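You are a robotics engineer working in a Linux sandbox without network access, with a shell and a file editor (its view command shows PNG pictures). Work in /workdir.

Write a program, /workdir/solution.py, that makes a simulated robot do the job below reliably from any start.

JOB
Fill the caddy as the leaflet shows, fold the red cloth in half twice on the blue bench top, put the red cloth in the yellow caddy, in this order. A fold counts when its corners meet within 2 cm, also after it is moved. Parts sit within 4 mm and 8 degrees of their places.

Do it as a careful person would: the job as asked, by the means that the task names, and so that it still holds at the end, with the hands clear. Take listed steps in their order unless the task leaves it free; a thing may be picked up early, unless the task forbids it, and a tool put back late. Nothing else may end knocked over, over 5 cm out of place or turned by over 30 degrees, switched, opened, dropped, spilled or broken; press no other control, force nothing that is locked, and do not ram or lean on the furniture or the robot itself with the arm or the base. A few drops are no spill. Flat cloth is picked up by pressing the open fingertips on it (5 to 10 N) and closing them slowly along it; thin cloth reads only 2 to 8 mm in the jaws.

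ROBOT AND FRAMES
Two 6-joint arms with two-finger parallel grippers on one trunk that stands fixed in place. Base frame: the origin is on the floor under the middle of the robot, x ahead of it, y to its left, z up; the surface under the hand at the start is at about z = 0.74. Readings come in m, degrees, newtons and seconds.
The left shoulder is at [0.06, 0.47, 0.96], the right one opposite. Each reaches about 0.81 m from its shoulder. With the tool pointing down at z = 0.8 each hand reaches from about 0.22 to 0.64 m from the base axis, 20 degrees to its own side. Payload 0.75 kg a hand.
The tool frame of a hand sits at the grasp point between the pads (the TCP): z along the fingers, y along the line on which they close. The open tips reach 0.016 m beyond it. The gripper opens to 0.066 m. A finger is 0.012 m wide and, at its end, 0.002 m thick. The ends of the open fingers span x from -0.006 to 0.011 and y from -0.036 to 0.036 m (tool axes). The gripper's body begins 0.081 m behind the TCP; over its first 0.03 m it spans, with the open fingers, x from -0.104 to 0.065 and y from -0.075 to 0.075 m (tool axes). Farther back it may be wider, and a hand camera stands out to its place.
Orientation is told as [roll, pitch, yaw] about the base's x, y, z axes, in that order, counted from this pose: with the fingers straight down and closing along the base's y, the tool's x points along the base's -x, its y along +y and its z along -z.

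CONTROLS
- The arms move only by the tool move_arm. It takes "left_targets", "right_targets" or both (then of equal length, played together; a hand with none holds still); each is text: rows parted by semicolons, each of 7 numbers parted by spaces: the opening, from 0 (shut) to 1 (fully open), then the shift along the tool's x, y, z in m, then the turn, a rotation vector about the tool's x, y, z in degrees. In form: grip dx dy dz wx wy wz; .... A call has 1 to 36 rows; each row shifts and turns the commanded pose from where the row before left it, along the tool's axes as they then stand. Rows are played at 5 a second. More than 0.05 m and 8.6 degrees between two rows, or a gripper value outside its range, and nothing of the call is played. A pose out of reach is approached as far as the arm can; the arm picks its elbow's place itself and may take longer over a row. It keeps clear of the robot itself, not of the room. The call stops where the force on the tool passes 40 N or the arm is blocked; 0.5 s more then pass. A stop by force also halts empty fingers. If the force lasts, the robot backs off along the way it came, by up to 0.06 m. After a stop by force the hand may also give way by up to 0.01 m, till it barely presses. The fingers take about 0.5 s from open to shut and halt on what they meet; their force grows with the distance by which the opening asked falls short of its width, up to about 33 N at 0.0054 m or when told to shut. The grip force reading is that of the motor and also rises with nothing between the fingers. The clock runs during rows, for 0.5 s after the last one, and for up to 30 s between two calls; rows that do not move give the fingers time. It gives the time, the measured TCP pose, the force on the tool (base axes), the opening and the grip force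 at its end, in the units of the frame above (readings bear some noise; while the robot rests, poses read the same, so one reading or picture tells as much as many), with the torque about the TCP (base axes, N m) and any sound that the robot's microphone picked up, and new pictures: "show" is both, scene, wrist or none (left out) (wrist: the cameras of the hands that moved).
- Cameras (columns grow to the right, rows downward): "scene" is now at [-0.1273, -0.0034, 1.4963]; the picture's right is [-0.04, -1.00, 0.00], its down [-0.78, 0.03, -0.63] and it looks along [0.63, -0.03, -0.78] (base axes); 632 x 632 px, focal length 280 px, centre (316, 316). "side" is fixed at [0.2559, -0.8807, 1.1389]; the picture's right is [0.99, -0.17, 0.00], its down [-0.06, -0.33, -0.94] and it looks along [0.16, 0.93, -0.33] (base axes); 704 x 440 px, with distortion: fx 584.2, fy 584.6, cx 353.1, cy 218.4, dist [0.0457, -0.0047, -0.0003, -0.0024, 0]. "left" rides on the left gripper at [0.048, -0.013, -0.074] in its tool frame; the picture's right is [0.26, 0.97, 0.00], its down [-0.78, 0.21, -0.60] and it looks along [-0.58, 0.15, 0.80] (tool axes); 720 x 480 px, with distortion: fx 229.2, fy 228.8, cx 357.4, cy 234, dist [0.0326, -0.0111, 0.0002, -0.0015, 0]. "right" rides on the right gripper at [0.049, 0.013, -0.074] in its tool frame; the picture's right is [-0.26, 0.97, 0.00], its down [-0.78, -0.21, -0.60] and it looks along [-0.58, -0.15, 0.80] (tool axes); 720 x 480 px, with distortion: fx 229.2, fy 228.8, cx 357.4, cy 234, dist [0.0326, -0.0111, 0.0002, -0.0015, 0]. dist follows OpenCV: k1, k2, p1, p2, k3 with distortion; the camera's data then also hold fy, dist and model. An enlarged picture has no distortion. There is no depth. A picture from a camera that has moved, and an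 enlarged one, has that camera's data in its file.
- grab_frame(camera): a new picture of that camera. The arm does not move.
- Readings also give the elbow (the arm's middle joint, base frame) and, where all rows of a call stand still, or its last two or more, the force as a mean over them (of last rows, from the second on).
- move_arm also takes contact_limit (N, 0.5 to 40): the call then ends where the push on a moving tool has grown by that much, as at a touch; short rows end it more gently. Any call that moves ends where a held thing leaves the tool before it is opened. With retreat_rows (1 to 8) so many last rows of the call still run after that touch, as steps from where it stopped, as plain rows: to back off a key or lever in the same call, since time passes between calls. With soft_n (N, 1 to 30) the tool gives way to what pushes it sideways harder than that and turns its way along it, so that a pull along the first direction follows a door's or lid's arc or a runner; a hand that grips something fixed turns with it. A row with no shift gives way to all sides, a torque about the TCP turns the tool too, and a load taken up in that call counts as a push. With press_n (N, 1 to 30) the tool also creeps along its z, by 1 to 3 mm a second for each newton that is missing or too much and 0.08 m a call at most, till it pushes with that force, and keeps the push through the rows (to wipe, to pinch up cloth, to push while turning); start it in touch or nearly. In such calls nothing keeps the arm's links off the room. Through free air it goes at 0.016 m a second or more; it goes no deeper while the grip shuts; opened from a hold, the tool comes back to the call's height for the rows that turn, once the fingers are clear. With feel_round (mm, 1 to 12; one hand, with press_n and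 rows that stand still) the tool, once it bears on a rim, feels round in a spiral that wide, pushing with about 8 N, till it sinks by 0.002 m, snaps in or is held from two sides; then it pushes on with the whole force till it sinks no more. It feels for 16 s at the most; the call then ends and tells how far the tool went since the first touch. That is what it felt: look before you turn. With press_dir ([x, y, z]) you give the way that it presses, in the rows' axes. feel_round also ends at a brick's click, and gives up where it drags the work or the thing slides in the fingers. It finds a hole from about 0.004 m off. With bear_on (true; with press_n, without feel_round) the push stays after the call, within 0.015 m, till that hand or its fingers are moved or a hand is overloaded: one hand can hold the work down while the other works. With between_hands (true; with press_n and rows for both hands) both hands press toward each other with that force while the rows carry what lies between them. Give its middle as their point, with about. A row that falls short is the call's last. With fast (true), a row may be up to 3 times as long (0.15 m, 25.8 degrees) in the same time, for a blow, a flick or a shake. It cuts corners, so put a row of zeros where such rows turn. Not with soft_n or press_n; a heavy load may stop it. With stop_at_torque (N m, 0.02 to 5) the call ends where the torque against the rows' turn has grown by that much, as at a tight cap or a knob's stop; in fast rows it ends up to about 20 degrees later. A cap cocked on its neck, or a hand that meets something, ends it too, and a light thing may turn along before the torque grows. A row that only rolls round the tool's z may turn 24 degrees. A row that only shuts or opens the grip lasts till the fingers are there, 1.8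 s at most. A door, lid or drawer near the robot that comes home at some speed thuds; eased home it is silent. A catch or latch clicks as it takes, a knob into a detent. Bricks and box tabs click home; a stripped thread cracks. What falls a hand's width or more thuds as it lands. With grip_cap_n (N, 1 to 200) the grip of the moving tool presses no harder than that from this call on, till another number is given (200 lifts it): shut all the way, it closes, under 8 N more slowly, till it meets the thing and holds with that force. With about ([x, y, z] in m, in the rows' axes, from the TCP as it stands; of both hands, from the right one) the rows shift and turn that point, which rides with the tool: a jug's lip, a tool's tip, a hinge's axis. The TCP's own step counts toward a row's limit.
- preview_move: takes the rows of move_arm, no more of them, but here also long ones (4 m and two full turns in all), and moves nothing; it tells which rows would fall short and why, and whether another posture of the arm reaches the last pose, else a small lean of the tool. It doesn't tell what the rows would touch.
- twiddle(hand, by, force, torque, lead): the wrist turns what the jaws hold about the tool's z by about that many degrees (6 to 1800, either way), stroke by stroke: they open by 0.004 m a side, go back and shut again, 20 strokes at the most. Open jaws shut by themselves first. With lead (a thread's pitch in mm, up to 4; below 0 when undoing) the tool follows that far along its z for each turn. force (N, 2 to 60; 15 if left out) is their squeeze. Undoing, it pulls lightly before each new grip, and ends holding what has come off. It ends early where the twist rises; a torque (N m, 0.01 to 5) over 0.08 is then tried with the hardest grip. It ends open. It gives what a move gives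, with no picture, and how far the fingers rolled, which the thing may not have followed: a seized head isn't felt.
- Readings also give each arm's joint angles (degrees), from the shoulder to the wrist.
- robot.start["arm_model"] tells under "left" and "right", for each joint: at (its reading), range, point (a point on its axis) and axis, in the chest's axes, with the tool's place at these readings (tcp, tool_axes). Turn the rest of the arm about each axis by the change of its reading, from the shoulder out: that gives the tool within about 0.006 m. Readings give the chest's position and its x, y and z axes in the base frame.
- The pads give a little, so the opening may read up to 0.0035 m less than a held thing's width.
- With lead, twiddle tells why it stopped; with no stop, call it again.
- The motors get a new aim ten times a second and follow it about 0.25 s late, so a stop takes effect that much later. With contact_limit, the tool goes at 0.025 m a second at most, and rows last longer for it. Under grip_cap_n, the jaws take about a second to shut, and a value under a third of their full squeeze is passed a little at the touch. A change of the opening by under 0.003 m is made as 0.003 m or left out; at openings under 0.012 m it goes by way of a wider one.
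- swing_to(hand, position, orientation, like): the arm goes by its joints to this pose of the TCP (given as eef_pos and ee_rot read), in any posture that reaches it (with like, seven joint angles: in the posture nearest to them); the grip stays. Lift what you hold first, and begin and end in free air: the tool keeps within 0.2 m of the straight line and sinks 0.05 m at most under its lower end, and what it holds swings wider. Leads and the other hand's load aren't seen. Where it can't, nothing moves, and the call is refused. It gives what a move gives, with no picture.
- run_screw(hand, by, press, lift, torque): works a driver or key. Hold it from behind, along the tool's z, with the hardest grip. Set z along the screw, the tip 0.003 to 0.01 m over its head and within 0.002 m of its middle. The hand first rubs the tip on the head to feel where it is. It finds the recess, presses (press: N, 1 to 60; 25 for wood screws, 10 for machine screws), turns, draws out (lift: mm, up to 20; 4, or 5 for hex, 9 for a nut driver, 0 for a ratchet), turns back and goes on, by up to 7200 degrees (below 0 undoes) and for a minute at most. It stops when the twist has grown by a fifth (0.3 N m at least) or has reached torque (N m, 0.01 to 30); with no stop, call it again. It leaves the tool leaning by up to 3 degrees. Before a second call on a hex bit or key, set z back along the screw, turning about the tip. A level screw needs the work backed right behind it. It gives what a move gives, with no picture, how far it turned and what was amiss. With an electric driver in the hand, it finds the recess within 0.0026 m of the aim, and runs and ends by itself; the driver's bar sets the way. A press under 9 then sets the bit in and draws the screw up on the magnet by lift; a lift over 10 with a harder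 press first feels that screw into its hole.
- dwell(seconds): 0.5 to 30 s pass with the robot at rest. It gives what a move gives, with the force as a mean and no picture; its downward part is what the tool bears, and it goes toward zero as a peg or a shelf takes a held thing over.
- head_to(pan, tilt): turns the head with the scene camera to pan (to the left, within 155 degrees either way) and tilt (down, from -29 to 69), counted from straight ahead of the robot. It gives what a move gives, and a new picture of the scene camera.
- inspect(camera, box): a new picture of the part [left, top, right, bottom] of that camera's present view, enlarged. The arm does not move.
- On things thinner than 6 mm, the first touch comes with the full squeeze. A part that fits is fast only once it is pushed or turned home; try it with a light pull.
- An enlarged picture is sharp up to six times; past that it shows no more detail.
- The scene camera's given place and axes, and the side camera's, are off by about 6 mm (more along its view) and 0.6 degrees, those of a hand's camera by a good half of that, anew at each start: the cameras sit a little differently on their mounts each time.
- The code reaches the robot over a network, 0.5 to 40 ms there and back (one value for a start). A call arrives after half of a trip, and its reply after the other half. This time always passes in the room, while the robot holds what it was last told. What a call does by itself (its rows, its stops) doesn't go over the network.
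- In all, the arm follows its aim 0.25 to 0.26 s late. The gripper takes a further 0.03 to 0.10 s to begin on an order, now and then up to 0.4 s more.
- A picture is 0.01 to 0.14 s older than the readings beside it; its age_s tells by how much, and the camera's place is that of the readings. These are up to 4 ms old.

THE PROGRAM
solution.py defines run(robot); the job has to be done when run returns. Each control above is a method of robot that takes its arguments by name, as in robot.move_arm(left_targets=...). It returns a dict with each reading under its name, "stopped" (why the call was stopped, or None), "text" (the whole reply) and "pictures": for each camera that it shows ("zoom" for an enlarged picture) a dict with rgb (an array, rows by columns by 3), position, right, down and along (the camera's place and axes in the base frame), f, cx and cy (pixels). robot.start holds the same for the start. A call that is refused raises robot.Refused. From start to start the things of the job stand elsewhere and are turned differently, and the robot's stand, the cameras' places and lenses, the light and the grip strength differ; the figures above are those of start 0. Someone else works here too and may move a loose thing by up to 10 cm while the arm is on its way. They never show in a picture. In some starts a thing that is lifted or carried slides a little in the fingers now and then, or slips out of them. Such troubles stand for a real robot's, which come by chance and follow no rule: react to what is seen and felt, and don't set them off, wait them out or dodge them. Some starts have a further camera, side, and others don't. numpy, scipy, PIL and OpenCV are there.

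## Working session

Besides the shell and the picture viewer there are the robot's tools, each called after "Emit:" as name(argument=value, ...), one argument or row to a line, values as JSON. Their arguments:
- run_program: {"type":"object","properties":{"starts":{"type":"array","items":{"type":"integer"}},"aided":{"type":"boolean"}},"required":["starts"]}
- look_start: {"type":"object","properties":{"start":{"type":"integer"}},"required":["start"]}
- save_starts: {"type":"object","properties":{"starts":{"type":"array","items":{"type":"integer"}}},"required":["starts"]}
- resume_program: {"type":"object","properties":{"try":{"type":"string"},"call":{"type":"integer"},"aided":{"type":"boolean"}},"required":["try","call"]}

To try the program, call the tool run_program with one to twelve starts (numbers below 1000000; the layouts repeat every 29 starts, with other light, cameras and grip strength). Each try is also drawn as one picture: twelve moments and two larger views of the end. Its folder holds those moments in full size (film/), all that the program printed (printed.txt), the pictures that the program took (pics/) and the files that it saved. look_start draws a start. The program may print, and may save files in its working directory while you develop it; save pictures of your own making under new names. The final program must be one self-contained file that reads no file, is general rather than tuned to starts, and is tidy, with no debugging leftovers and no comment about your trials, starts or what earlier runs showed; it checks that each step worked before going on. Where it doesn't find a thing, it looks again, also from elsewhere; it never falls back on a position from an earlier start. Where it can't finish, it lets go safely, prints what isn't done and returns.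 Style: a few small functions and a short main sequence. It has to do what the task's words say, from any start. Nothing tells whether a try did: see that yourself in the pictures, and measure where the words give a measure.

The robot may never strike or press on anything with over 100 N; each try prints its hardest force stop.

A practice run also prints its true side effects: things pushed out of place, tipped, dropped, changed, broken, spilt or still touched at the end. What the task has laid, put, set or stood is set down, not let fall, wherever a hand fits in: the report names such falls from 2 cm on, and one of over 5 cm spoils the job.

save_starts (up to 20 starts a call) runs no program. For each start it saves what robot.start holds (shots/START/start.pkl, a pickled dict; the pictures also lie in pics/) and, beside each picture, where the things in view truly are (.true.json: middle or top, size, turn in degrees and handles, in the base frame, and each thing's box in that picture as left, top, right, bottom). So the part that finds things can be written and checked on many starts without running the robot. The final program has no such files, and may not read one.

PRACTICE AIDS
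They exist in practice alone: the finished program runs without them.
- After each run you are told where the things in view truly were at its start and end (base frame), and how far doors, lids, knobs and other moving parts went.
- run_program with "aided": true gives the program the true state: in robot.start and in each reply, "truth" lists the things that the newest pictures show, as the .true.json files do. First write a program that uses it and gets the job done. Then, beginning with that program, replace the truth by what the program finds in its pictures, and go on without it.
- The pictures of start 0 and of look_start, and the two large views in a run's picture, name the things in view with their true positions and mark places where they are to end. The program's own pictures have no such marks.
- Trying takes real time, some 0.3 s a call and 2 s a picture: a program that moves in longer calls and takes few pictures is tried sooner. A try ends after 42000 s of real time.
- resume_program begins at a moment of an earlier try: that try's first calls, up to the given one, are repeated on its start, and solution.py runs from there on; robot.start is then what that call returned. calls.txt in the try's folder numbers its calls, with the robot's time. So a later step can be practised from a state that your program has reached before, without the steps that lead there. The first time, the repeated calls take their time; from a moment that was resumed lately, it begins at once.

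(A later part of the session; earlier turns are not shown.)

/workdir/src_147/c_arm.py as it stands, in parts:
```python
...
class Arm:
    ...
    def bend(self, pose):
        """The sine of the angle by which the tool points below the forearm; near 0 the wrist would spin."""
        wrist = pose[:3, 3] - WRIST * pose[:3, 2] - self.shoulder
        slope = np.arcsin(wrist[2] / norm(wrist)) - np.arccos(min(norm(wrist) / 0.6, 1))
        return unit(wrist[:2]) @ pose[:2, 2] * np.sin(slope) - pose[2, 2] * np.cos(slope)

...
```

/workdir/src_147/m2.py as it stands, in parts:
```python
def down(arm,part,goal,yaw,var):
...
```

Emit:
run_program(
  starts=[311,299,252,289,304,305,306,312,313,302],
  aided=true,
)

```text
start 311: the program ran to its end; ended at 115 s after 92 calls; force stops 0; side effects: none; picture: runs/149_start311/film.png
truly, at the start (base frame, m): red capped bottle middle [0.276, -0.443, 0.782], turned 178.0 degrees; green capped bottle middle [0.284, -0.244, 0.782], turned 101.0 degrees; blue capped bottle middle [0.326, -0.587, 0.782], turned 141.0 degrees; purple capped bottle middle [0.334, -0.172, 0.782], turned 89.0 degrees; small spirit bottle middle [0.439, -0.173, 0.785], turned -179.0 degrees; thermometer case middle [0.614, -0.236, 0.807], turned -87.0 degrees; black labelling marker middle [0.612, -0.188, 0.807], turned -87.0 degrees; red cloth middle [0.377, 0.079, 0.741], its own corners [[0.209, 0.266, 0.741], [0.237, -0.115, 0.742], [0.536, -0.102, 0.741], [0.508, 0.278, 0.741]], 100% lying open; blue bench top top [0.56, -0.045, 0.74], turned -90.0 degrees; yellow caddy top [0.447, -0.434, 0.745], turned 91.0 degrees; yellow caddy middle [0.447, -0.406, 0.757], turned 91.0 degrees; pen stand middle [0.613, -0.212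, 0.755], turned -87.0 degrees
truly, at the end (base frame, m): red capped bottle middle [0.276, -0.443, 0.782], turned 178.0 degrees; green capped bottle middle [0.284, -0.244, 0.782], turned 101.0 degrees; blue capped bottle middle [0.326, -0.587, 0.782], turned 141.0 degrees; purple capped bottle middle [0.334, -0.172, 0.782], turned 89.0 degrees; small spirit bottle middle [0.439, -0.173, 0.785], turned -179.0 degrees; thermometer case middle [0.614, -0.236, 0.807], turned -87.0 degrees; black labelling marker middle [0.612, -0.188, 0.807], turned -87.0 degrees; red cloth middle [0.394, 0.199, 0.742], its own corners [[0.457, 0.4, 0.741], [0.458, 0.017, 0.741], [0.462, 0.005, 0.742], [0.462, 0.387, 0.743]], 53% lying open; blue bench top top [0.56, -0.045, 0.74], turned -90.0 degrees; yellow caddy top [0.447, -0.434, 0.745], turned 91.0 degrees; yellow caddy middle [0.447, -0.406, 0.757], turned 91.0 degrees

start 299: the program ran to its end; ended at 92 s after 75 calls; force stops 0; side effects: none; picture: runs/149_start299/film.png
truly, at the start (base frame, m): red capped bottle middle [0.308, -0.341, 0.782], turned 22.0 degrees; green capped bottle middle [0.327, -0.115, 0.782], turned 60.0 degrees; blue capped bottle middle [0.295, -0.469, 0.782], turned -121.0 degrees; purple capped bottle middle [0.396, -0.117, 0.782], turned -16.0 degrees; small spirit bottle middle [0.231, -0.137, 0.785], turned 102.0 degrees; thermometer case middle [0.635, -0.163, 0.807], turned -106.0 degrees; black labelling marker middle [0.648, -0.117, 0.807], turned -106.0 degrees; red cloth middle [0.41, 0.104, 0.741], its own corners [[0.246, 0.295, 0.741], [0.266, -0.088, 0.742], [0.565, -0.081, 0.741], [0.545, 0.301, 0.741]], 100% lying open; blue bench top top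 [0.56, 0.005, 0.74], turned -90.0 degrees; yellow caddy top [0.524, -0.359, 0.745], turned 179.0 degrees; yellow caddy middle [0.496, -0.358, 0.757], turned 179.0 degrees; pen stand middle [0.642, -0.14, 0.755], turned -106.0 degrees; leaflet middle [0.767, 0.151, 0.873], turned -87.0 degrees
truly, at the end (base frame, m): red capped bottle middle [0.308, -0.341, 0.782], turned 22.0 degrees; green capped bottle middle [0.327, -0.115, 0.782], turned 60.0 degrees; blue capped bottle middle [0.295, -0.469, 0.782], turned -121.0 degrees; purple capped bottle middle [0.42, -0.133, 0.782], turned -21.0 degrees; small spirit bottle middle [0.231, -0.137, 0.785], turned 102.0 degrees; thermometer case middle [0.635, -0.163, 0.807], turned -106.0 degrees; black labelling marker middle [0.648, -0.117, 0.807], turned -106.0 degrees; red cloth middle [0.396, 0.182, 0.742], its own corners [[0.459, 0.383, 0.741], [0.465, 0.001, 0.741], [0.464, -0.011, 0.742], [0.463, 0.371, 0.743]], 55% lying open; blue bench top top [0.56, 0.005, 0.74], turned -90.0 degrees; yellow caddy top [0.524, -0.359, 0.745], turned 179.0 degrees

start 252: the program ran to its end; ended at 97 s after 76 calls; force stops 0; side effects: none; picture: runs/149_start252/film.png
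truly, at the start (base frame, m): red capped bottle middle [0.25, -0.37, 0.782], turned -162.0 degrees; green capped bottle middle [0.357, -0.086, 0.782], turned -113.0 degrees; blue capped bottle middle [0.317, -0.362, 0.782], turned -67.0 degrees; purple capped bottle middle [0.346, -0.226, 0.782], turned -123.0 degrees; small spirit bottle middle [0.342, -0.148, 0.785], turned -35.0 degrees; thermometer case middle [0.61, -0.069, 0.807], turned -84.0 degrees; black labelling marker middle [0.606, -0.021, 0.807], turned -84.0 degrees; red cloth middle [0.397, 0.171, 0.741], its own corners [[0.242, 0.369, 0.741], [0.245, -0.014, 0.742], [0.543, -0.021, 0.741], [0.541, 0.361, 0.741]], 100% lying open; blue bench top top [0.56, 0.055, 0.74], turned -90.0 degrees; yellow caddy top [0.567, -0.257, 0.745], turned 178.0 degrees; yellow caddy middle [0.539, -0.256, 0.757], turned 178.0 degrees; pen stand middle [0.608, -0.045, 0.755], turned -84.0 degrees
truly, at the end (base frame, m): red capped bottle middle [0.25, -0.37, 0.782], turned -162.0 degrees; green capped bottle middle [0.357, -0.086, 0.782], turned -113.0 degrees; blue capped bottle middle [0.317, -0.362, 0.782], turned -67.0 degrees; purple capped bottle middle [0.346, -0.226, 0.782], turned -123.0 degrees; small spirit bottle middle [0.342, -0.148, 0.785], turned -35.0 degrees; thermometer case middle [0.61, -0.069, 0.807], turned -84.0 degrees; black labelling marker middle [0.606, -0.021, 0.807], turned -84.0 degrees; red cloth middle [0.392, 0.198, 0.742], its own corners [[0.457, 0.398, 0.741], [0.461, 0.017, 0.741], [0.459, 0.003, 0.741], [0.461, 0.385, 0.743]], 54% lying open; blue bench top top [0.56, 0.055, 0.74], turned -90.0 degrees; yellow caddy top [0.567, -0.257, 0.745], turned 178.0 degrees

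start 289: the program ran to its end; ended at 98 s after 81 calls; force stops 0; side effects: none; picture: runs/149_start289/film.png
truly, at the start (base frame, m): red capped bottle middle [0.336, -0.406, 0.782], turned -97.0 degrees; green capped bottle middle [0.446, -0.541, 0.782], turned -136.0 degrees; blue capped bottle middle [0.352, -0.308, 0.782], turned -153.0 degrees; purple capped bottle middle [0.453, -0.121, 0.782], turned -34.0 degrees; small spirit bottle middle [0.337, -0.247, 0.785], turned 89.0 degrees; thermometer case middle [0.589, -0.17, 0.807], turned -99.0 degrees; black labelling marker middle [0.596, -0.122, 0.807], turned -99.0 degrees; red cloth middle [0.419, 0.154, 0.741], its own corners [[0.247, 0.337, 0.741], [0.284, -0.044, 0.742], [0.582, -0.024, 0.741], [0.545, 0.356, 0.741]], 100% lying open; blue bench top top [0.56, 0.005, 0.74], turned -90.0 degrees; yellow caddy top [0.593, -0.339, 0.745], turned -178.0 degrees; pen stand middle [0.593, -0.146, 0.755], turned -99.0 degrees; yellow caddy middle [0.565, -0.34, 0.757], turned -178.0 degrees; leaflet middle [0.758, 0.078, 0.873], turned -88.0 degrees
truly, at the end (base frame, m): red capped bottle middle [0.336, -0.406, 0.782], turned -97.0 degrees; green capped bottle middle [0.446, -0.541, 0.782], turned -136.0 degrees; blue capped bottle middle [0.352, -0.308, 0.782], turned -153.0 degrees; purple capped bottle middle [0.453, -0.121, 0.782], turned -34.0 degrees; small spirit bottle middle [0.337, -0.247, 0.785], turned 89.0 degrees; thermometer case middle [0.589, -0.17, 0.807], turned -99.0 degrees; black labelling marker middle [0.596, -0.122, 0.807], turned -99.0 degrees; red cloth middle [0.393, 0.205, 0.742], its own corners [[0.459, 0.405, 0.741], [0.459,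 0.022, 0.741], [0.462, 0.014, 0.742], [0.462, 0.393, 0.742]], 54% lying open; blue bench top top [0.56, 0.005, 0.74], turned -90.0 degrees; yellow caddy top [0.593, -0.339, 0.745], turned -178.0 degrees

start 304: the program ran to its end; ended at 338 s after 274 calls; force stops 0; side effects: none; picture: runs/149_start304/film.png
truly, at the start (base frame, m): red capped bottle middle [0.285, -0.339, 0.782], turned -99.0 degrees; green capped bottle middle [0.22, -0.378, 0.782], turned 176.0 degrees; blue capped bottle middle [0.285, -0.238, 0.782], turned -159.0 degrees; purple capped bottle middle [0.408, -0.484, 0.782], turned 85.0 degrees; small spirit bottle middle [0.252, -0.16, 0.785], turned 67.0 degrees; thermometer case middle [0.606, -0.09, 0.807], turned -92.0 degrees; black labelling marker middle [0.608, -0.042, 0.807], turned -92.0 degrees; red cloth middle [0.387, 0.146, 0.741], its own corners [[0.242, 0.352, 0.741], [0.225, -0.031, 0.742], [0.523, -0.053, 0.741], [0.54, 0.328, 0.741]], 100% lying open; blue bench top top [0.56, 0.005, 0.74], turned -90.0 degrees; yellow caddy top [0.455, -0.272, 0.745], turned -90.0 degrees; yellow caddy middle [0.455, -0.3, 0.757], turned -90.0 degrees; pen stand middle [0.607, -0.066, 0.755], turned -92.0 degrees
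truly, at the end (base frame, m): red capped bottle middle [0.285, -0.339, 0.782], turned -99.0 degrees; green capped bottle middle [0.22, -0.378, 0.782], turned 176.0 degrees; blue capped bottle middle [0.285, -0.238, 0.782], turned -159.0 degrees; purple capped bottle middle [0.408, -0.484, 0.782], turned 85.0 degrees; small spirit bottle middle [0.252, -0.16, 0.785], turned 67.0 degrees; thermometer case middle [0.606, -0.09, 0.807], turned -92.0 degrees; black labelling marker middle [0.608, -0.042, 0.807], turned -92.0 degrees; red cloth middle [0.512, 0.149, 0.742], its own corners [[0.507, 0.394, 0.741], [0.289, 0.081, 0.742], [0.531, -0.087, 0.741], [0.654, 0.249, 0.742]], 94% lying open; blue bench top top [0.56, 0.005, 0.74], turned -90.0 degrees; yellow caddy top [0.455, -0.272, 0.745], turned -90.0 degrees; leaflet middle [0.76, 0.035, 0.873], turned -87.0 degrees; pen stand middle [0.607, -0.066, 0.755], turned -92.0 degrees; sample bottle middle [0.848, 0.48, 0.807], turned -80.0 degrees; sample bottle middle [0.86, 0.56, 0.807], turned -75.0 degrees

start 305: the program ran to its end; ended at 161 s after 137 calls; force stops 0; side effects: none; picture: runs/149_start305/film.png
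truly, at the start (base frame, m): red capped bottle middle [0.269, -0.39, 0.782], turned 78.0 degrees; green capped bottle middle [0.504, -0.156, 0.782], turned 27.0 degrees; blue capped bottle middle [0.258, -0.124, 0.782], turned -127.0 degrees; purple capped bottle middle [0.266, -0.27, 0.782], turned -100.0 degrees; small spirit bottle middle [0.333, -0.142, 0.785], turned -177.0 degrees; thermometer case middle [0.601, -0.099, 0.807], turned -97.0 degrees; black labelling marker middle [0.606, -0.051, 0.807], turned -97.0 degrees; red cloth middle [0.405, 0.165, 0.741], its own corners [[0.226, 0.342, 0.741], [0.277, -0.037, 0.742], [0.574, -0.007, 0.741], [0.524, 0.372, 0.741]], 100% lying open; blue bench top top [0.56, 0.005, 0.74], turned -90.0 degrees; yellow caddy top [0.47, -0.416, 0.745], turned 52.0 degrees; yellow caddy middle [0.487, -0.394, 0.757], turned 52.0 degrees; pen stand middle [0.603, -0.075, 0.755], turned -97.0 degrees
truly, at the end (base frame, m): red capped bottle middle [0.269, -0.39, 0.782], turned 78.0 degrees; green capped bottle middle [0.504, -0.156, 0.782], turned 27.0 degrees; blue capped bottle middle [0.258, -0.124, 0.782], turned -127.0 degrees; purple capped bottle middle [0.266, -0.27, 0.782], turned -100.0 degrees; small spirit bottle middle [0.333, -0.142, 0.785], turned -177.0 degrees; thermometer case middle [0.601, -0.099, 0.807], turned -97.0 degrees; black labelling marker middle [0.606, -0.051, 0.807], turned -97.0 degrees; red cloth middle [0.462, 0.184, 0.741], its own corners [[0.318, 0.386, 0.741], [0.307, 0.005, 0.742], [0.601, -0.011, 0.741], [0.603, 0.372, 0.741]], 100% lying open; blue bench top top [0.56, 0.005, 0.74], turned -90.0 degrees; yellow caddy top [0.47, -0.416, 0.745], turned 52.0 degrees; pen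 stand middle [0.603, -0.075, 0.755], turned -97.0 degrees; leaflet middle [0.772, 0.074, 0.873], turned -85.0 degrees; yellow caddy middle [0.487, -0.394, 0.757], turned 52.0 degrees; sample bottle middle [0.848, 0.48, 0.807], turned -80.0 degrees; sample bottle middle [0.86, 0.56, 0.807], turned -75.0 degrees

start 306: the program ran to its end; ended at 163 s after 129 calls; force stops 0; side effects: none; picture: runs/149_start306/film.png
truly, at the start (base frame, m): red capped bottle middle [0.245, -0.377, 0.782], turned -179.0 degrees; green capped bottle middle [0.29, -0.186, 0.782], turned -55.0 degrees; blue capped bottle middle [0.268, -0.467, 0.782], turned 67.0 degrees; purple capped bottle middle [0.285, -0.256, 0.782], turned -70.0 degrees; small spirit bottle middle [0.296, -0.33, 0.785], turned 51.0 degrees; thermometer case middle [0.594, -0.124, 0.807], turned -88.0 degrees; black labelling marker middle [0.593, -0.076, 0.807], turned -88.0 degrees; red cloth middle [0.383, 0.118, 0.741], its own corners [[0.239, 0.324, 0.741], [0.221, -0.058, 0.742], [0.518, -0.081, 0.741], [0.537, 0.3, 0.741]], 100% lying open; blue bench top top [0.56, 0.005, 0.74], turned -90.0 degrees; yellow caddy top [0.521, -0.32, 0.745], turned -121.0 degrees; yellow caddy middle [0.507, -0.344, 0.757], turned -121.0 degrees; pen stand middle [0.593, -0.1, 0.755], turned -88.0 degrees
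truly, at the end (base frame, m): red capped bottle middle [0.245, -0.377, 0.782], turned -179.0 degrees; green capped bottle middle [0.29, -0.186, 0.782], turned -55.0 degrees; blue capped bottle middle [0.268, -0.467, 0.782], turned 67.0 degrees; purple capped bottle middle [0.285, -0.256, 0.782], turned -70.0 degrees; small spirit bottle middle [0.296, -0.33, 0.785], turned 51.0 degrees; thermometer case middle [0.594, -0.124, 0.807], turned -88.0 degrees; black labelling marker middle [0.593, -0.076, 0.807], turned -88.0 degrees; red cloth middle [0.408, 0.189, 0.742], its own corners [[0.472, 0.389, 0.741], [0.474, 0.008, 0.741], [0.473, -0.006, 0.741], [0.475, 0.376, 0.743]], 54% lying open; blue bench top top [0.56, 0.005, 0.74], turned -90.0 degrees; yellow caddy top [0.521, -0.32, 0.745], turned -121.0 degrees

start 312: the program ran to its end; ended at 528 s after 398 calls; force stops 0; side effects: none; picture: runs/149_start312/film.png
truly, at the start (base frame, m): red capped bottle middle [0.297, -0.306, 0.782], turned -107.0 degrees; green capped bottle middle [0.274, -0.135, 0.782], turned -90.0 degrees; blue capped bottle middle [0.319, -0.209, 0.782], turned -173.0 degrees; purple capped bottle middle [0.34, -0.522, 0.782], turned 178.0 degrees; small spirit bottle middle [0.29, -0.4, 0.785], turned 161.0 degrees; thermometer case middle [0.663, -0.127, 0.807], turned -81.0 degrees; black labelling marker middle [0.655, -0.08, 0.807], turned -81.0 degrees; red cloth middle [0.388, 0.114, 0.741], its own corners [[0.209, 0.29, 0.741], [0.261, -0.089, 0.742], [0.558, -0.057, 0.741], [0.506, 0.321, 0.741]], 100% lying open; blue bench top top [0.56, 0.005, 0.74], turned -90.0 degrees; yellow caddy top [0.554, -0.321, 0.745], turned 172.0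 degrees; yellow caddy middle [0.526, -0.317, 0.757], turned 172.0 degrees; pen stand middle [0.659, -0.104, 0.755], turned -81.0 degrees; leaflet middle [0.727, 0.201, 0.873], turned -99.0 degrees
truly, at the end (base frame, m): red capped bottle middle [0.297, -0.306, 0.782], turned -107.0 degrees; green capped bottle middle [0.274, -0.135, 0.782], turned -90.0 degrees; blue capped bottle middle [0.319, -0.209, 0.782], turned -173.0 degrees; purple capped bottle middle [0.34, -0.522, 0.782], turned 178.0 degrees; small spirit bottle middle [0.29, -0.4, 0.785], turned 161.0 degrees; thermometer case middle [0.663, -0.127, 0.807], turned -81.0 degrees; black labelling marker middle [0.655, -0.08, 0.807], turned -81.0 degrees; red cloth middle [0.553, 0.161, 0.743], its own corners [[0.542, 0.399, 0.741], [0.34, 0.078, 0.742], [0.591, -0.072, 0.741], [0.711, 0.279, 0.742]], 89% lying open; blue bench top top [0.56, 0.005, 0.74], turned -90.0 degrees; yellow caddy top [0.554, -0.321, 0.745], turned 172.0 degrees; leaflet middle [0.783, 0.183, 0.873], turned -105.0 degrees; sample bottle middle [0.848, 0.48, 0.807], turned -80.0 degrees; pen stand middle [0.659, -0.104, 0.755], turned -81.0 degrees; sample bottle middle [0.86, 0.56, 0.807], turned -75.0 degrees

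start 313: the program ran to its end; ended at 394 s after 303 calls; force stops 0; side effects: none; picture: runs/149_start313/film.png
truly, at the start (base frame, m): red capped bottle middle [0.268, -0.536, 0.782], turned 158.0 degrees; green capped bottle middle [0.476, -0.12, 0.782], turned 154.0 degrees; blue capped bottle middle [0.276, -0.342, 0.782], turned -62.0 degrees; purple capped bottle middle [0.237, -0.421, 0.782], turned -87.0 degrees; small spirit bottle middle [0.385, -0.136, 0.785], turned 146.0 degrees; thermometer case middle [0.615, -0.082, 0.807], turned -71.0 degrees; black labelling marker middle [0.599, -0.037, 0.807], turned -71.0 degrees; red cloth middle [0.385, 0.134, 0.741], its own corners [[0.227, 0.329, 0.741], [0.236, -0.053, 0.742], [0.534, -0.055, 0.741], [0.526, 0.327, 0.741]], 100% lying open; blue bench top top [0.56, 0.005, 0.74], turned -90.0 degrees; yellow caddy top [0.453, -0.36, 0.745], turned 12.0 degrees; yellow caddy middle [0.48, -0.354, 0.757], turned 12.0 degrees; pen stand middle [0.607, -0.06, 0.755], turned -71.0 degrees; leaflet middle [0.773, 0.085, 0.873], turned -90.0 degrees
truly, at the end (base frame, m): red capped bottle middle [0.268, -0.536, 0.782], turned 158.0 degrees; green capped bottle middle [0.476, -0.12, 0.782], turned 154.0 degrees; blue capped bottle middle [0.276, -0.342, 0.782], turned -62.0 degrees; purple capped bottle middle [0.237, -0.421, 0.782], turned -87.0 degrees; small spirit bottle middle [0.385, -0.136, 0.785], turned 146.0 degrees; thermometer case middle [0.615, -0.082, 0.807], turned -71.0 degrees; black labelling marker middle [0.599, -0.037, 0.807], turned -71.0 degrees; red cloth middle [0.395, 0.193, 0.742], its own corners [[0.457, 0.393, 0.741], [0.461, 0.012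, 0.741], [0.461, -0.001, 0.742], [0.461, 0.38, 0.743]], 54% lying open; blue bench top top [0.56, 0.005, 0.74], turned -90.0 degrees; yellow caddy top [0.453, -0.36, 0.745], turned 12.0 degrees

start 302: the program ran to its end; ended at 140 s after 112 calls; force stops 0; side effects: none; picture: runs/149_start302/film.png
truly, at the start (base frame, m): red capped bottle middle [0.269, -0.446, 0.782], turned -63.0 degrees; green capped bottle middle [0.274, -0.356, 0.782], turned -107.0 degrees; blue capped bottle middle [0.263, -0.554, 0.782], turned -49.0 degrees; purple capped bottle middle [0.42, -0.227, 0.782], turned 9.0 degrees; small spirit bottle middle [0.35, -0.222, 0.785], turned 122.0 degrees; thermometer case middle [0.643, -0.229, 0.807], turned -94.0 degrees; black labelling marker middle [0.646, -0.181, 0.807], turned -94.0 degrees; red cloth middle [0.415, 0.072, 0.741], its own corners [[0.259, 0.269, 0.741], [0.263, -0.113, 0.742], [0.562, -0.119, 0.741], [0.558, 0.263, 0.741]], 100% lying open; blue bench top top [0.56, -0.095, 0.74], turned -90.0 degrees; yellow caddy top [0.467, -0.477, 0.745], turned 75.0 degrees; yellow caddy middle [0.474, -0.45, 0.757], turned 75.0 degrees; leaflet middle [0.682, 0.089, 0.873], turned -89.0 degrees; pen stand middle [0.645, -0.205, 0.755], turned -94.0 degrees
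truly, at the end (base frame, m): red capped bottle middle [0.269, -0.446, 0.782], turned -63.0 degrees; green capped bottle middle [0.274, -0.356, 0.782], turned -107.0 degrees; blue capped bottle middle [0.263, -0.554, 0.782], turned -49.0 degrees; purple capped bottle middle [0.42, -0.227, 0.782], turned 9.0 degrees; small spirit bottle middle [0.35, -0.222, 0.785], turned 122.0 degrees; thermometer case middle [0.643, -0.229, 0.807], turned -94.0 degrees; black labelling marker middle [0.646, -0.181, 0.807], turned -94.0 degrees; red cloth middle [0.398, 0.199, 0.743], its own corners [[0.462, 0.398, 0.741], [0.451, 0.015, 0.741], [0.464, 0.005, 0.743], [0.467, 0.386, 0.742]], 54% lying open; blue bench top top [0.56, -0.095, 0.74], turned -90.0 degrees; yellow caddy top [0.467, -0.477, 0.745], turned 75.0 degrees; yellow caddy middle [0.474, -0.45, 0.757], turned 75.0 degrees
```

```bash
cd /workdir; cat > q.sh <<'E'
for d in runs/$1_*; do echo ${d##*start} $(grep -E "^Q|^drawn|^L down|^astray|^ridges|rror|Trouble" $d/log.txt | sed -E 's/L down.*pairs/ P/; s/bend.*//; s/ +/ /g; s/astray //; s/ridges /R/; s/^(drawn.*)/\1 ##/; s/t[0-9]+ -?[0-9]+ //g; s/=-?[0-9]+ //g' | tr '\n' ' '); done
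E
bash q.sh 149
```

```text
252 R[0, -1] l -1 r 1 Q | [19, 23] g21 | [19, 20] g24 drawn [18, 15] kinks 0 0 ## P 14 14
289 R[0, 0] l 4 l 0 r 0 Q | [23, 18] g23 | [18, 20] g23 drawn [21, 15] kinks 0 0 ## P 11 8
299 R[-1, 2] l 3 r 0 Q | [22, 21] g24 | [18, 23] g24 drawn [23, 18] kinks 0 0 ## P 13 13
302 R[0, 1] l 0 r 2 Q | [24, 21] g18 | [17, 23] g21 drawn [23, 13] kinks 1069 6 ## R[8, 4] l 0 r 1 Q | [22, 16] g19 | [21, 18] g21 drawn [29, 21] kinks 0 0 ## P 13 19
304 R[15, 15] R[0, 0] l 5 l -5 l 2 r 1 Q | [24, 13] g22 | [19, 20] g22 drawn [23, 13] kinks 891 20 ## R[36, 4] R[18, 2] R[20, 3] l 3 r -1 Q | [27, 25] g0 | [16, 22] g22 drawn [47, 14] kinks 1122 6 ## R[38, 2] R[14, 4] R[21, 2] l 3 r 0 Q | [18, 12] g19 | [16, 25] g22 drawn [40, 14] kinks 1372 21 ## R[22, 3] R[39, 3] R[81, 2] raise Trouble("the cloth isn't where it was") <run_path>.Trouble: the cloth isn't where it was
305 R[22, 22] R[2, 0] l 2 r -3 r -2 Q | [21, 21] g20 | [25, 17] g20 drawn [23, 20] kinks 1129 28 ## R[20, 8] R[14, 4] R[16, 5] raise Trouble("the cloth isn't where it was") <run_path>.Trouble: the cloth isn't where it was
306 R[28, 28] R[-1, 1] l 3 r 2 Q | [25, 19] g23 | [19, 24] g20 drawn [25, 15] kinks 776 21 ## R[10, 6] l 3 l -2 r 0 Q | [15, 21] g20 | [14, 24] g23 drawn [21, 15] kinks 105 11 ## P 14 13
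311 R[15, 15] R[7, 7] l -1 r 2 Q | [21, 23] g23 | [20, 20] g23 drawn [19, 15] kinks 0 0 ## P 14 13
312 R[22, 22] R[18, 18] R[-1, 6] l -1 r 1 Q | [20, 22] g22 | [15, 18] g22 drawn [16, 17] kinks 745 21 ## R[6, 4] l 1 r -3 r -2 Q | [34, 22] g22 | [15, 18] g22 drawn [40, 17] kinks 0 0 ## R[9, 4] l -1 r 1 Q | [31, 24] g26 | [11, 25] g22 drawn [35, 13] kinks 0 0 ## R[11, 7] l -2 r 1 Q | [35, 22] g22 | [10, 23] g19 drawn [45, 15] kinks 115 -15 ## R[20, 11] R[14, 10] R[11, 12] l 0 r 0 Q | [38, 20] g22 | [3, 18] g22 drawn [48, 23] kinks 151 -9 ## R[19, 9] R[16, 14] R[27, 18] l 0 r -3 Q | [20, -5] g19 | [9, 20] g22 drawn [57, 20] kinks 289 12 ## R[57, 17] R[41, 11] R[88, 6] raise Trouble("the cloth isn't where it was") <run_path>.Trouble: the cloth isn't where it was
313 R[13, 13] R[-1, 3] l 2 r -1 Q | [22, 23] g22 | [21, 23] g22 drawn [24, 19] kinks 810 22 ## R[7, 11] l -1 r -2 Q | [14, 25] g20 | [13, 22] g16 drawn [20, 21] kinks 0 0 ## R[11, 11] R[6, 8] l 0 r 0 Q | [31, 27] g22 | [9, 26] g22 drawn [36, 16] kinks 1198 16 ## R[12, 12] R[10, 9] l 0 r -1 Q | [35, 24] g23 | [10, 21] g23 drawn [42, 18] kinks 121 -11 ## R[18, 8] R[12, 7] R[10, 7] l 3 l 1 r -2 Q | [16, 20] g20 | [14, 21] g23 drawn [28, 19] kinks 58 15 ## P 14 13
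```

```bash
cd /workdir && grep -E "^sight|^align|line .* in " runs/149_start305/log.txt | tail -9 | cut -c1-150; grep -v "#DEV" src/d_fill.py | sed -n '/^def pick/,$p' | head -420
```

```text
sight left 50 172 [-0.2  0.9  0.6 -0.2  0.1 -0. ] True
sight left 47 171 [ 0.9  1.  -1.  -0.2  0.1 -0. ] True
sight left 122 166 [ 1.  -0.4 -1.5  0.1  0.   0.1] False
sight right 106 166 [-1.4 -0.4 -0.3  0.1 -0.1 -0.1] False
align [-86, 3, 0]
  File "solution.py", line 1903, in run
  File "solution.py", line 1996, in run
  File "solution.py", line 1678, in first_fold
  File "solution.py", line 1499, in align
```

View /workdir/runs/147_start310/film.png

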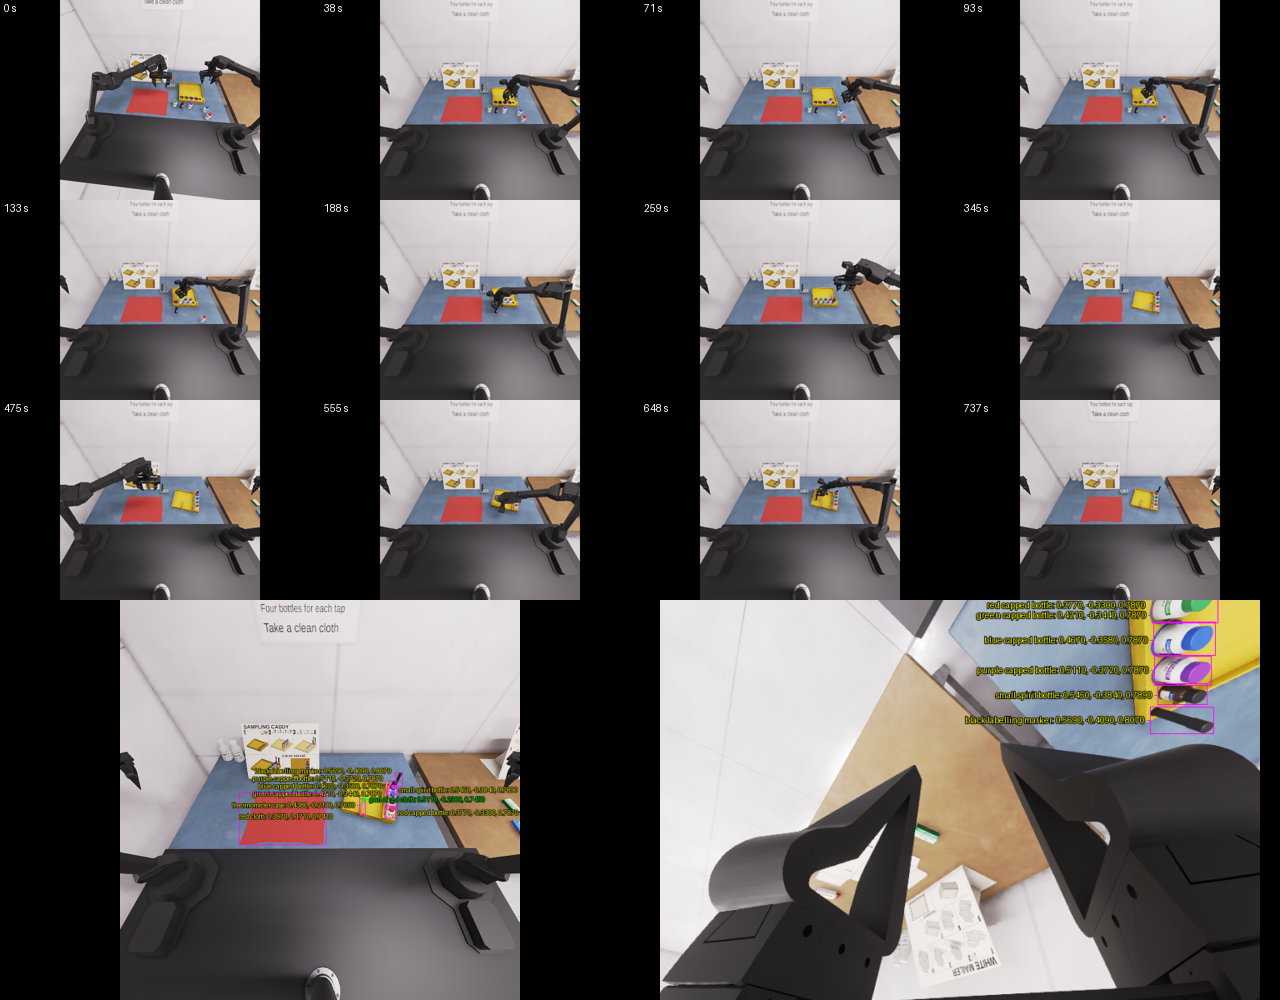

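```bash
cd /workdir && grep -v "#DEV" src/d_fill.py; ls runs/147_start310/pics | grep png | awk -F_ '$1>225 && $1<400' | tr '\n' ' '; ls runs/149_start305/pics | tail -2
```

```text
# ---------------------------------------------------------------- filling the caddy

CARRY = 0.135                       # how far a part is lifted to pass over the others
BODY = list(itertools.product(np.linspace(-0.11, 0.07, 13), np.linspace(-0.08, 0.08, 12), [-0.081]))   # the gripper's underside


def corners_round(part, pose, margin):
    reach = part.radius + margin
    return apply(pose, list(itertools.product((-reach, reach), (-reach, reach), (-0.01, part.height + 0.005))))


def seat(caddy, part):
    """A part's pose in its hole."""
    return caddy @ frame(origin=(*HOLES[part.name][:2], FLOOR))


def grasp(part, foot, yaw, tilt):
    return tool_pose(foot + UP * part.grip, yaw, tilt)


def placing(goal, grip, yaw):
    """The tool's pose, at about that yaw, that puts a part on the goal; grip is the tool's pose in the part's frame."""
    return goal @ frame(turn(UP * (yaw + np.pi / 2 - heading((goal @ grip)[:, 1])))) @ grip


def approach(arm, hand):
    """Two poses on the way to a grip: high over the parts, and just behind it."""
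    hover = hand @ frame(origin=(0, 0, -0.055))
    return arm.raised(hover, max(0.06, BENCH + 0.2 - hover[2, 3])), hover


def work_area(cell):
    y = cell.caddy[1, 3]
    return np.array(list(itertools.product((0.2, 0.7), (y - 0.36, y + 0.5), (BENCH, BENCH + 0.12))))


def overview(cell):
    """A scene picture of the work area; if the caddy has been moved, it is found anew."""
    cell.clear()
    if abs(cell.reply["head pan, tilt"][0]) > 5:
        cell.turn_head(0)
    view, corners = cell.scene(work_area(cell)), caddy_corners(cell.caddy)
    eye, _, met = fit_caddy(view, cell.caddy, (0.003, 0.005))
    if met.sum() < 80 or np.abs(view.pixel(corners, eye) - view.pixel(corners)).max() > 3:
        survey(cell)
        view = cell.scene(work_area(cell))
    return view


def lookouts(cell, view):
    """Pictures to search in, each with its camera: the scene's, then the hands' from above."""
    yield view, cell.scene
    for arm, aside, tilt in ((cell.right, 0, 15), (cell.left, 0.35, 15), (cell.right, 0.05, -10)):
        y = np.clip(cell.caddy[1, 3] + aside, arm.shoulder[1] - 0.4, arm.shoulder[1] + 0.4)
        arm.swing(arm.raised(tool_pose((0.3, y, 1.1), 0, rad(tilt)), 0))
        yield arm.look(work_area(cell)), arm.look
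        arm.park()


def seated(cell, part):
    """Whether a part shows where it belongs: its cap to the scene camera, or else its outline to any."""
    goal = seat(cell.caddy, part)
    for _, camera in lookouts(cell, None):
        view = camera(corners_round(part, goal, 0.03))
        if camera == cell.scene and cap_cover(view, part, goal) > 0.3:
            return True
        pose, share = fit_part(view, part, goal, (0.004, 0.004, 0.003, 0.003, 0.003))
        if share > 0.42 and cap_cover(view, part, pose) > 0.1:
            return True
    return False


def candidates(cell, scene, part):
    """Poses in which a part seems to stand, or else to lie, each with the share of its edges that were met."""
    for attitudes, spread, leans in ((UPRIGHT, (0.012, 0.012, 0.003), (0.003, 0.06)), (LYING, (0.003, 0.008, 0.008), [0.1])):
        for view, camera in lookouts(cell, scene):
            for guess in find_part(view, part, attitudes):
                close = camera(corners_round(part, guess, 0.03))
                for lean in leans:
                    pose, share = fit_part(close, part, guess, (*spread, lean, lean))
                    if share > 0.47 and plausible(close, part, pose):
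                        yield settled(close, part, pose), share


def locate(cell, scene, part, tried):
    """A part's pose, or None. Faint candidates, and those tried in vain, count only if no better one turns up."""
    best, merit = None, 0
    for pose, share in candidates(cell, scene, part):
        share -= 0.13 * sum(norm((pose - other)[:3, 3]) < 0.03 and abs(pose - other)[2, 2] < 0.5 for other in tried)
        if share > merit:
            best, merit = pose, share
        if merit > 0.55:
            break
    cell.clear()
    return best


def awkwardness(arm, part, foot, yaw, tilt):
    """How awkward it is to hold a standing part in this way; inf if the arm can't."""
    pose = grasp(part, foot, yaw, tilt)
    swerve, stretch = np.arccos(np.cos(yaw - arm.bearing(foot))), arm.stretch(shifted(pose, UP * 0.04))
    bend = arm.bend(pose)
    if swerve > rad(160) - 2 * tilt * (tilt > rad(20)) or not 0.2 + 0.25 * np.sin(tilt) < stretch <= STRETCH or bend < 0.2:
        return np.inf
    to_eye = unit(((pose @ arm.mount)[:3, 3] - foot)[:2])
    ways = [(seat(arm.cell.caddy, other)[:3, 3] - foot)[:2] for other in PARTS[:PARTS.index(part)]]
    hidden = any(norm(way) < 0.055 and unit(way) @ to_eye > 0.7 for way in ways)
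    strain = 10 * max(0, stretch - 0.555) + 2 * max(0, 0.35 - bend)
    return tilt + swerve * (0.05 + tilt) + strain + hidden


def plan(arm, part, start, goal, tilts):
    """The least awkward way to move a part between two points: the tool's pose in the part's frame and its yaw
    at the goal. None if there is no way."""
    yaws, ways = rad(np.arange(0, 360, 10)), []
    for tilt in rad(tilts):
        costs = np.array([[awkwardness(arm, part, foot, yaw, tilt) for yaw in yaws] for foot in (start, goal)])
        ways.append((costs.min(1).sum(), tilt, *yaws[costs.argmin(1)]))
    cost, tilt, yaw, end_yaw = min(ways)
    return (grasp(part, 0, yaw, tilt), end_yaw) if cost < np.inf else None


def free_spots(cell, view):
    """Points of the bench and of the caddy's bay with nothing near them."""
    tones = colours(view)
    bench = np.array(list(itertools.product(np.arange(0.28, 0.56, 0.02), np.arange(-0.7, 0.3, 0.02), [BENCH])))
    bay = apply(cell.caddy, list(itertools.product((-0.09, -0.06, -0.03), (-0.08, -0.04, 0, 0.04, 0.08), [FLOOR])))
    round_them = [along(angle) * reach for angle in rad(np.arange(0, 360, 20)) for reach in (0.01, 0.022, 0.034)]
    return np.concatenate([spots[sample(np.float32(tones == colour), view.pixel(spots[:, None] + round_them)).min(1) > 0.5]
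                           for spots, colour in ((bench, "bench"), (bay, "yellow"))])


def choose_move(cell, spots, part, foot):
    """Arm, goal, grip and last yaw for a standing part: into the hole if that can be done, else to a better place."""
    goal = seat(cell.caddy, part)
    for arm in (cell.right, cell.left):
        way = plan(arm, part, foot, goal[:3, 3], range(0, 31, 5))
        if way and (arm is cell.right or arm.stretch(placing(goal, *way)) < 0.56):
            return arm, goal, *way
    top = UP * (part.grip + 0.04)
    arm = min(cell.arms, key=lambda arm: arm.least_tilt(foot + top) + (arm is cell.left) * 0.1)

    def by_way_of(spot):
        """The lean that the move to a spot needs, and how awkward it is to set down there and to take up again."""
        tilt, again = max(arm.least_tilt(at + top) for at in (foot, spot)), cell.right.least_tilt(spot + top)
        if tilt + again == np.inf:
            return np.inf, tilt
        return (min(awkwardness(arm, part, spot, arm.bearing(spot) + swerve, tilt) for swerve in (-0.5, 0, 0.5))
                + 2 * awkwardness(cell.right, part, spot, cell.right.bearing(spot), again)
                + 0.2 * norm(spot - foot) + 5 * max(0, 0.33 - spot[0])), tilt

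    costs, tilts = np.reshape([by_way_of(spot) for spot in spots], (-1, 2)).T
    for i in np.argsort(costs)[:np.isfinite(costs).sum()]:
        way = plan(arm, part, foot, spots[i], np.degrees(tilts[i]) + np.arange(0, 7, 2))
        if way:
            return arm, frame(origin=spots[i]), *way
    raise Trouble(f"no arm can move the {part.name}")


def choose_rescue(cell, spots, part, pose, view):
    """The same for a part that has fallen over. Leaning fingers stand it up by its cap;
    where they have no room, it is first taken by its body and laid elsewhere."""
    busy = view.blank(np.float32(~np.isin(colours(view), ("bench", "yellow"))), Cloth(view).outline)
    busy = cv2.blur(view.blank(busy, corners_round(part, pose, 0.005)), (7, 7))
    by_cap = [tip_pose((0.6 * part.cap_radius, 0, part.cap_foot + 0.004), 0, tilt) for tilt in rad([60, 70])]
    by_body = [tip_pose((0.6 * part.radius, 0, 0.6 * part.shoulder), 0, tilt, roll)
               for tilt in rad([90, 70, 110]) for roll in (0, np.pi)]
    places = [frame(turn(UP * yaw), spot) for spot in sorted(spots, key=lambda spot: norm(spot - pose[:3, 3]))
              for yaw in rad(np.arange(0, 360, 15))]

    def works(arm, hand):
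        body = apply(hand, BODY)
        crowded = (sample(busy, view.pixel(body)[None])[0] > 0.5) & (body[:, 2] < BENCH + 0.095)
        return not crowded.any() and all(map(arm.manages, (hand, *approach(arm, hand), arm.raised(hand, CARRY))))

    def beds(arm):
        for place in places:
            near = [place @ frame(LYING[i]) @ frame(origin=(-part.radius, 0, -part.height / 2)) for i in (0, -2, 2)]
            ends = apply(near[0], [UP * 0, UP * part.height])
            if norm(spots[:, None] - ends, axis=2).min(0).max() < 0.027 and all(works(arm, bed @ by_cap[1]) for bed in near):
                yield near[0]

    for grip, arm in itertools.product(by_cap + by_body, (cell.right, cell.left)):
        if works(arm, pose @ grip):
            for goal in places if grip[2, 3] > part.shoulder else beds(arm):
                if works(arm, goal @ grip):
                    return arm, goal, grip, heading((goal @ grip)[:, 1]) - np.pi / 2
    raise Trouble(f"no arm can pick up the fallen {part.name}")


def take(arm, part, pose, grip):
    """Grip a part, with the tool at that pose in its frame, and lift it."""
    high, hover = approach(arm, pose @ grip)
    width = 2 * (part.cap_radius if grip[2, 3] > part.shoulder else part.radius)
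    arm.swing(high)
    arm.grip = width / 0.066 + 0.33
    arm.move(hover)
    view = arm.look(corners_round(part, pose, 0.025))
    seen, share = fit_near(view, part, pose)
    if share < 0.45:
        raise Trouble(f"the {part.name} is no longer there")
    goal = settled(view, part, seen) @ grip @ frame(origin=(-0.0015, 0, 0))
    arm.move(goal @ frame(origin=(0, 0, -0.012)), step=0.02)
    arm.settle(goal, 0.0025, 3)
    arm.jaws(*np.arange(arm.grip - 0.07, (width - 0.002) / 0.066, -0.055), 0, 0, grip_cap_n=25)
    if not width - 0.005 < arm.reading("finger_gap") < 2 * part.radius + 0.004:
        raise Trouble(f"the fingers missed the {part.name}")
    hand = arm.hand()
    arm.held = inv(hand) @ settled(view, part, seen)
    arm.move(shifted(hand, UP * 0.034), arm.raised(hand, CARRY), step=0.015)


def sight_held(arm, part, sightings, hole=()):
    """Measure how the part lies in the fingers, in a picture that also holds the points round its hole.
    Reflections and edges behind it can mislead, so of the weighted sightings the one nearest to the others counts."""
    hand, weight = arm.hand(), 1
    view = arm.look([*corners_round(part, hand @ arm.held, 0.02), *hole])
    pose, share = fit_part(view, part, hand @ arm.held, (0.004, 0.004, 0.004, 0.03, 0.03))
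    slid, more = max((fit_part(view, part, hand @ arm.held, (0.008, 0.008, 0.02, lean, lean)) for lean in (0.03, 0.25)),
                     key=lambda fit: fit[1])
    if max(share, more) < 0.45:
        raise Trouble(f"the {part.name} isn't seen in the fingers")
    if more > share + 0.12:
        pose, sightings[:] = slid, [(inv(hand) @ slid, 0)]
    if part.shiny and len(hole):
        pose, clearness = fit_foot(view, part, pose, (hand @ sightings[-1][0])[:3, 3])
        weight = (clearness / 0.085) ** 2
    sightings.insert(0, (inv(hand) @ pose, weight))
    arm.held = min((held for held, _ in sightings),
                   key=lambda held: sum(weight * norm((held - other)[:3, 3]) for other, weight in sightings))
    return view


def sight_hole(arm, part, goal, sightings):
    """Look at the held part over the caddy. Gives its seat as the arm would go to it, if enough of the caddy shows."""
    caddy = arm.cell.caddy
    view = sight_held(arm, part, sightings, corners_round(part, seat(caddy, part), 0.04)[::2] + UP * RIM)
    eye, _, met = fit_caddy(view, caddy)
    return seat(view.pose @ inv(eye) @ caddy, part) if met.sum() >= 20 else goal


def hold_over(arm, goal, yaw, height):
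    return arm.raised(placing(goal, inv(arm.held), yaw), height)


def lower(arm, goal, mouth):
    """Lower the held part's foot to the goal, or till it meets something; it is brought dead on line
    at the height of the hole's mouth. Gives the height that is left, and the aim at which it barely touched."""
    lagging, foot, light = 0, (arm.hand() @ arm.held)[:3, 3], arm.aim
    for _ in range(40):
        miss, height = goal[:3, 3] - foot, foot[2] - goal[2, 3]
        if height < 0.001 or lagging > 0.0045:
            break
        inside = height < mouth - 0.005
        off_line = 0 < height - mouth < 0.005 and norm(miss[:2]) > 0.0006 and lagging < 0.002
        drop = min(height, 0.005) if inside else 0 if off_line else 0.002
        due = foot + arm.creep(arm.held[:3, 3], np.r_[miss[:2] * (0 if inside else 0.8), -drop])
        foot, light = (arm.hand() @ arm.held)[:3, 3], arm.aim if lagging < 0.0018 else light
        lagging = max(0, 0.9 * lagging + foot[2] - due[2])
    return foot[2] - goal[2, 3], light


def let_go(arm, room):
    """Open by so much, undo any spring of the arm to the side, and withdraw."""
    hand = arm.hand()
    arm.jaws(*np.minimum((np.r_[0.003, 0.007, room] + arm.reading("finger_gap")) / 0.066, 1))
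    arm.held = None
    arm.settle(shifted(hand, UP * (arm.hand() - hand)[2, 3]), 0.003, 2)
    arm.move(arm.raised(hand, 0.035), arm.raised(hand, 0.09), step=0.015)


def feel_in(arm, goal):
    """Feel round for the hole with a part that bears on its rim. Gives the height that is left."""
    arm.cell.call("move_arm", **{f"{arm.side}_targets": "0 0 0 0 0 0 0; 0 0 0 0 0 0 0"},
                  press_n=5, feel_round=4, press_dir=(-arm.hand()[2, :3]).tolist())
    arm.aim, arm.stopped = arm.read(), True
    return (arm.hand() @ arm.held - goal)[2, 3]


def insert(arm, part, yaw):
    """Put the held part into its hole."""
    goal, mouth = seat(arm.cell.caddy, part), RIM - FLOOR
    arm.carry(hold_over(arm, goal, yaw, CARRY))
    for attempt in range(4):
        sightings = [(arm.held, 1)]
        for height in (0.055, 0.035 - 0.004 * attempt, 0.012):
            arm.move(hold_over(arm, goal, yaw, mouth + height), step=0.015)
            goal = sight_hole(arm, part, goal, sightings)
        left, _ = lower(arm, goal, mouth)
        if 0.008 < left < mouth - 0.006:
            left, _ = lower(arm, goal, mouth)
        if left > 0.012:
            left = feel_in(arm, goal)
        if left < 0.012:
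            return let_go(arm, 0.011)
        arm.move(arm.raised(arm.hand(), 0.03), step=0.01)
    raise Trouble(f"the {part.name} doesn't go into its hole")


def set_down(arm, part, goal, yaw):
    """Set the held part down on the bench."""
    arm.carry(hold_over(arm, goal, yaw, CARRY))
    sightings = [(arm.held, 1)]
    for height in (0.06, 0.03):
        arm.move(hold_over(arm, goal, yaw, height), step=0.015)
        with contextlib.suppress(Trouble):
            sight_held(arm, part, sightings)
    arm.move(hold_over(arm, goal, yaw, 0.014), step=0.015)
    _, light = lower(arm, frame(origin=(*(arm.hand() @ arm.held)[:2, 3], goal[2, 3] - 0.003 - 0.017 * goal[2, 2])), -1)
    arm.cell.play({arm: [(light, arm.grip)]})
    let_go(arm, 0.028)


def recover(arm, part, spots):
    """After a mishap: stand a part that is still held by its cap on a free spot, and withdraw."""
    with contextlib.suppress(Trouble):
        hand = arm.hand()
        if arm.held is None or arm.reading("finger_gap") < 0.008:
            return let_go(arm, 0.015)
        for spot in sorted(spots, key=lambda spot: norm(spot - hand[:3, 3])):
            goal, grip, yaw = frame(origin=spot), inv(arm.held), arm.bearing(spot)
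            if grip[2, 3] > part.shoulder and arm.manages(shifted(placing(goal, grip, yaw), UP * 0.03)):
                arm.move(arm.raised(hand, 0.034), arm.raised(hand, 0.08), step=0.015)
                return set_down(arm, part, goal, yaw)
    withdraw(arm.cell)


def move_on(cell, view, part, pose):
    """Move a part on from a pose. Tells whether it went to its hole."""
    spots = free_spots(cell, view)
    arm, goal, grip, yaw = (choose_move(cell, spots, part, pose[:3, 3]) if pose[2, 2] > 0.5 else
                            choose_rescue(cell, spots, part, pose, view))
    direct = np.allclose(goal, seat(cell.caddy, part))
    try:
        take(arm, part, pose, grip)
        insert(arm, part, yaw) if direct else set_down(arm, part, goal, yaw)
    except Trouble:
        recover(arm, part, spots)
        raise
    return direct


def stow(cell, part):
    """Bring a part into its hole, by way of the bench where no one grip reaches both places. Tells whether it is in."""
    view, tried = overview(cell), []
    for _ in range(7):
        pose, direct = locate(cell, view, part, tried), False
        if pose is None:
            break
        try:
            direct = move_on(cell, view, part, pose)
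        except Trouble as trouble:
            print(f"{trouble}; trying again")
            tried.append(pose)
        view = overview(cell)
        if direct and seated(cell, part):
            return True
        if len(tried) == 4:
            break
    return False


def fill(cell):
    """Stow the four bottles, then the rest. A part that can't be had is tried again once others are out of its way."""
    left = list(PARTS)
    for part in PARTS[:4] + PARTS * 2:
        if part in left and stow(cell, part):
            left.remove(part)
    if left:
        raise Trouble(f"not in its hole: {', '.join(part.name for part in left)}")


237_zoom.png 238_zoom.png 239_zoom.png 240_zoom.png 243_zoom.png 251_zoom.png 253_zoom.png 269_zoom.png 270_zoom.png 271_zoom.png 272_zoom.png 274_zoom.png 275_zoom.png 276_zoom.png 280_zoom.png 283_zoom.png 286_zoom.png 287_zoom.png 290_zoom.png 300_zoom.png 302_zoom.png 321_zoom.png 322_scene.png 323_zoom.png 324_zoom.png 325_zoom.png 326_zoom.png 327_zoom.png 328_zoom.png 330_zoom.png 331_zoom.png 334_zoom.png 335_zoom.png 339_zoom.png 340_zoom.png 341_zoom.png 343_zoom.png 344_zoom.png 345_zoom.png 346_zoom.png 348_zoom.png 349_zoom.png 350_zoom.png 351_zoom.png 352_zoom.png 355_zoom.png 356_zoom.png 357_zoom.png 358_zoom.png 360_zoom.png 363_zoom.png 364_zoom.png 368_zoom.png 377_zoom.png 379_zoom.png 390_zoom.png 391_zoom.png 392_zoom.png 393_zoom.png 394_zoom.png 396_zoom.png 397_zoom.png 155_zoom.json
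155_zoom.png
```

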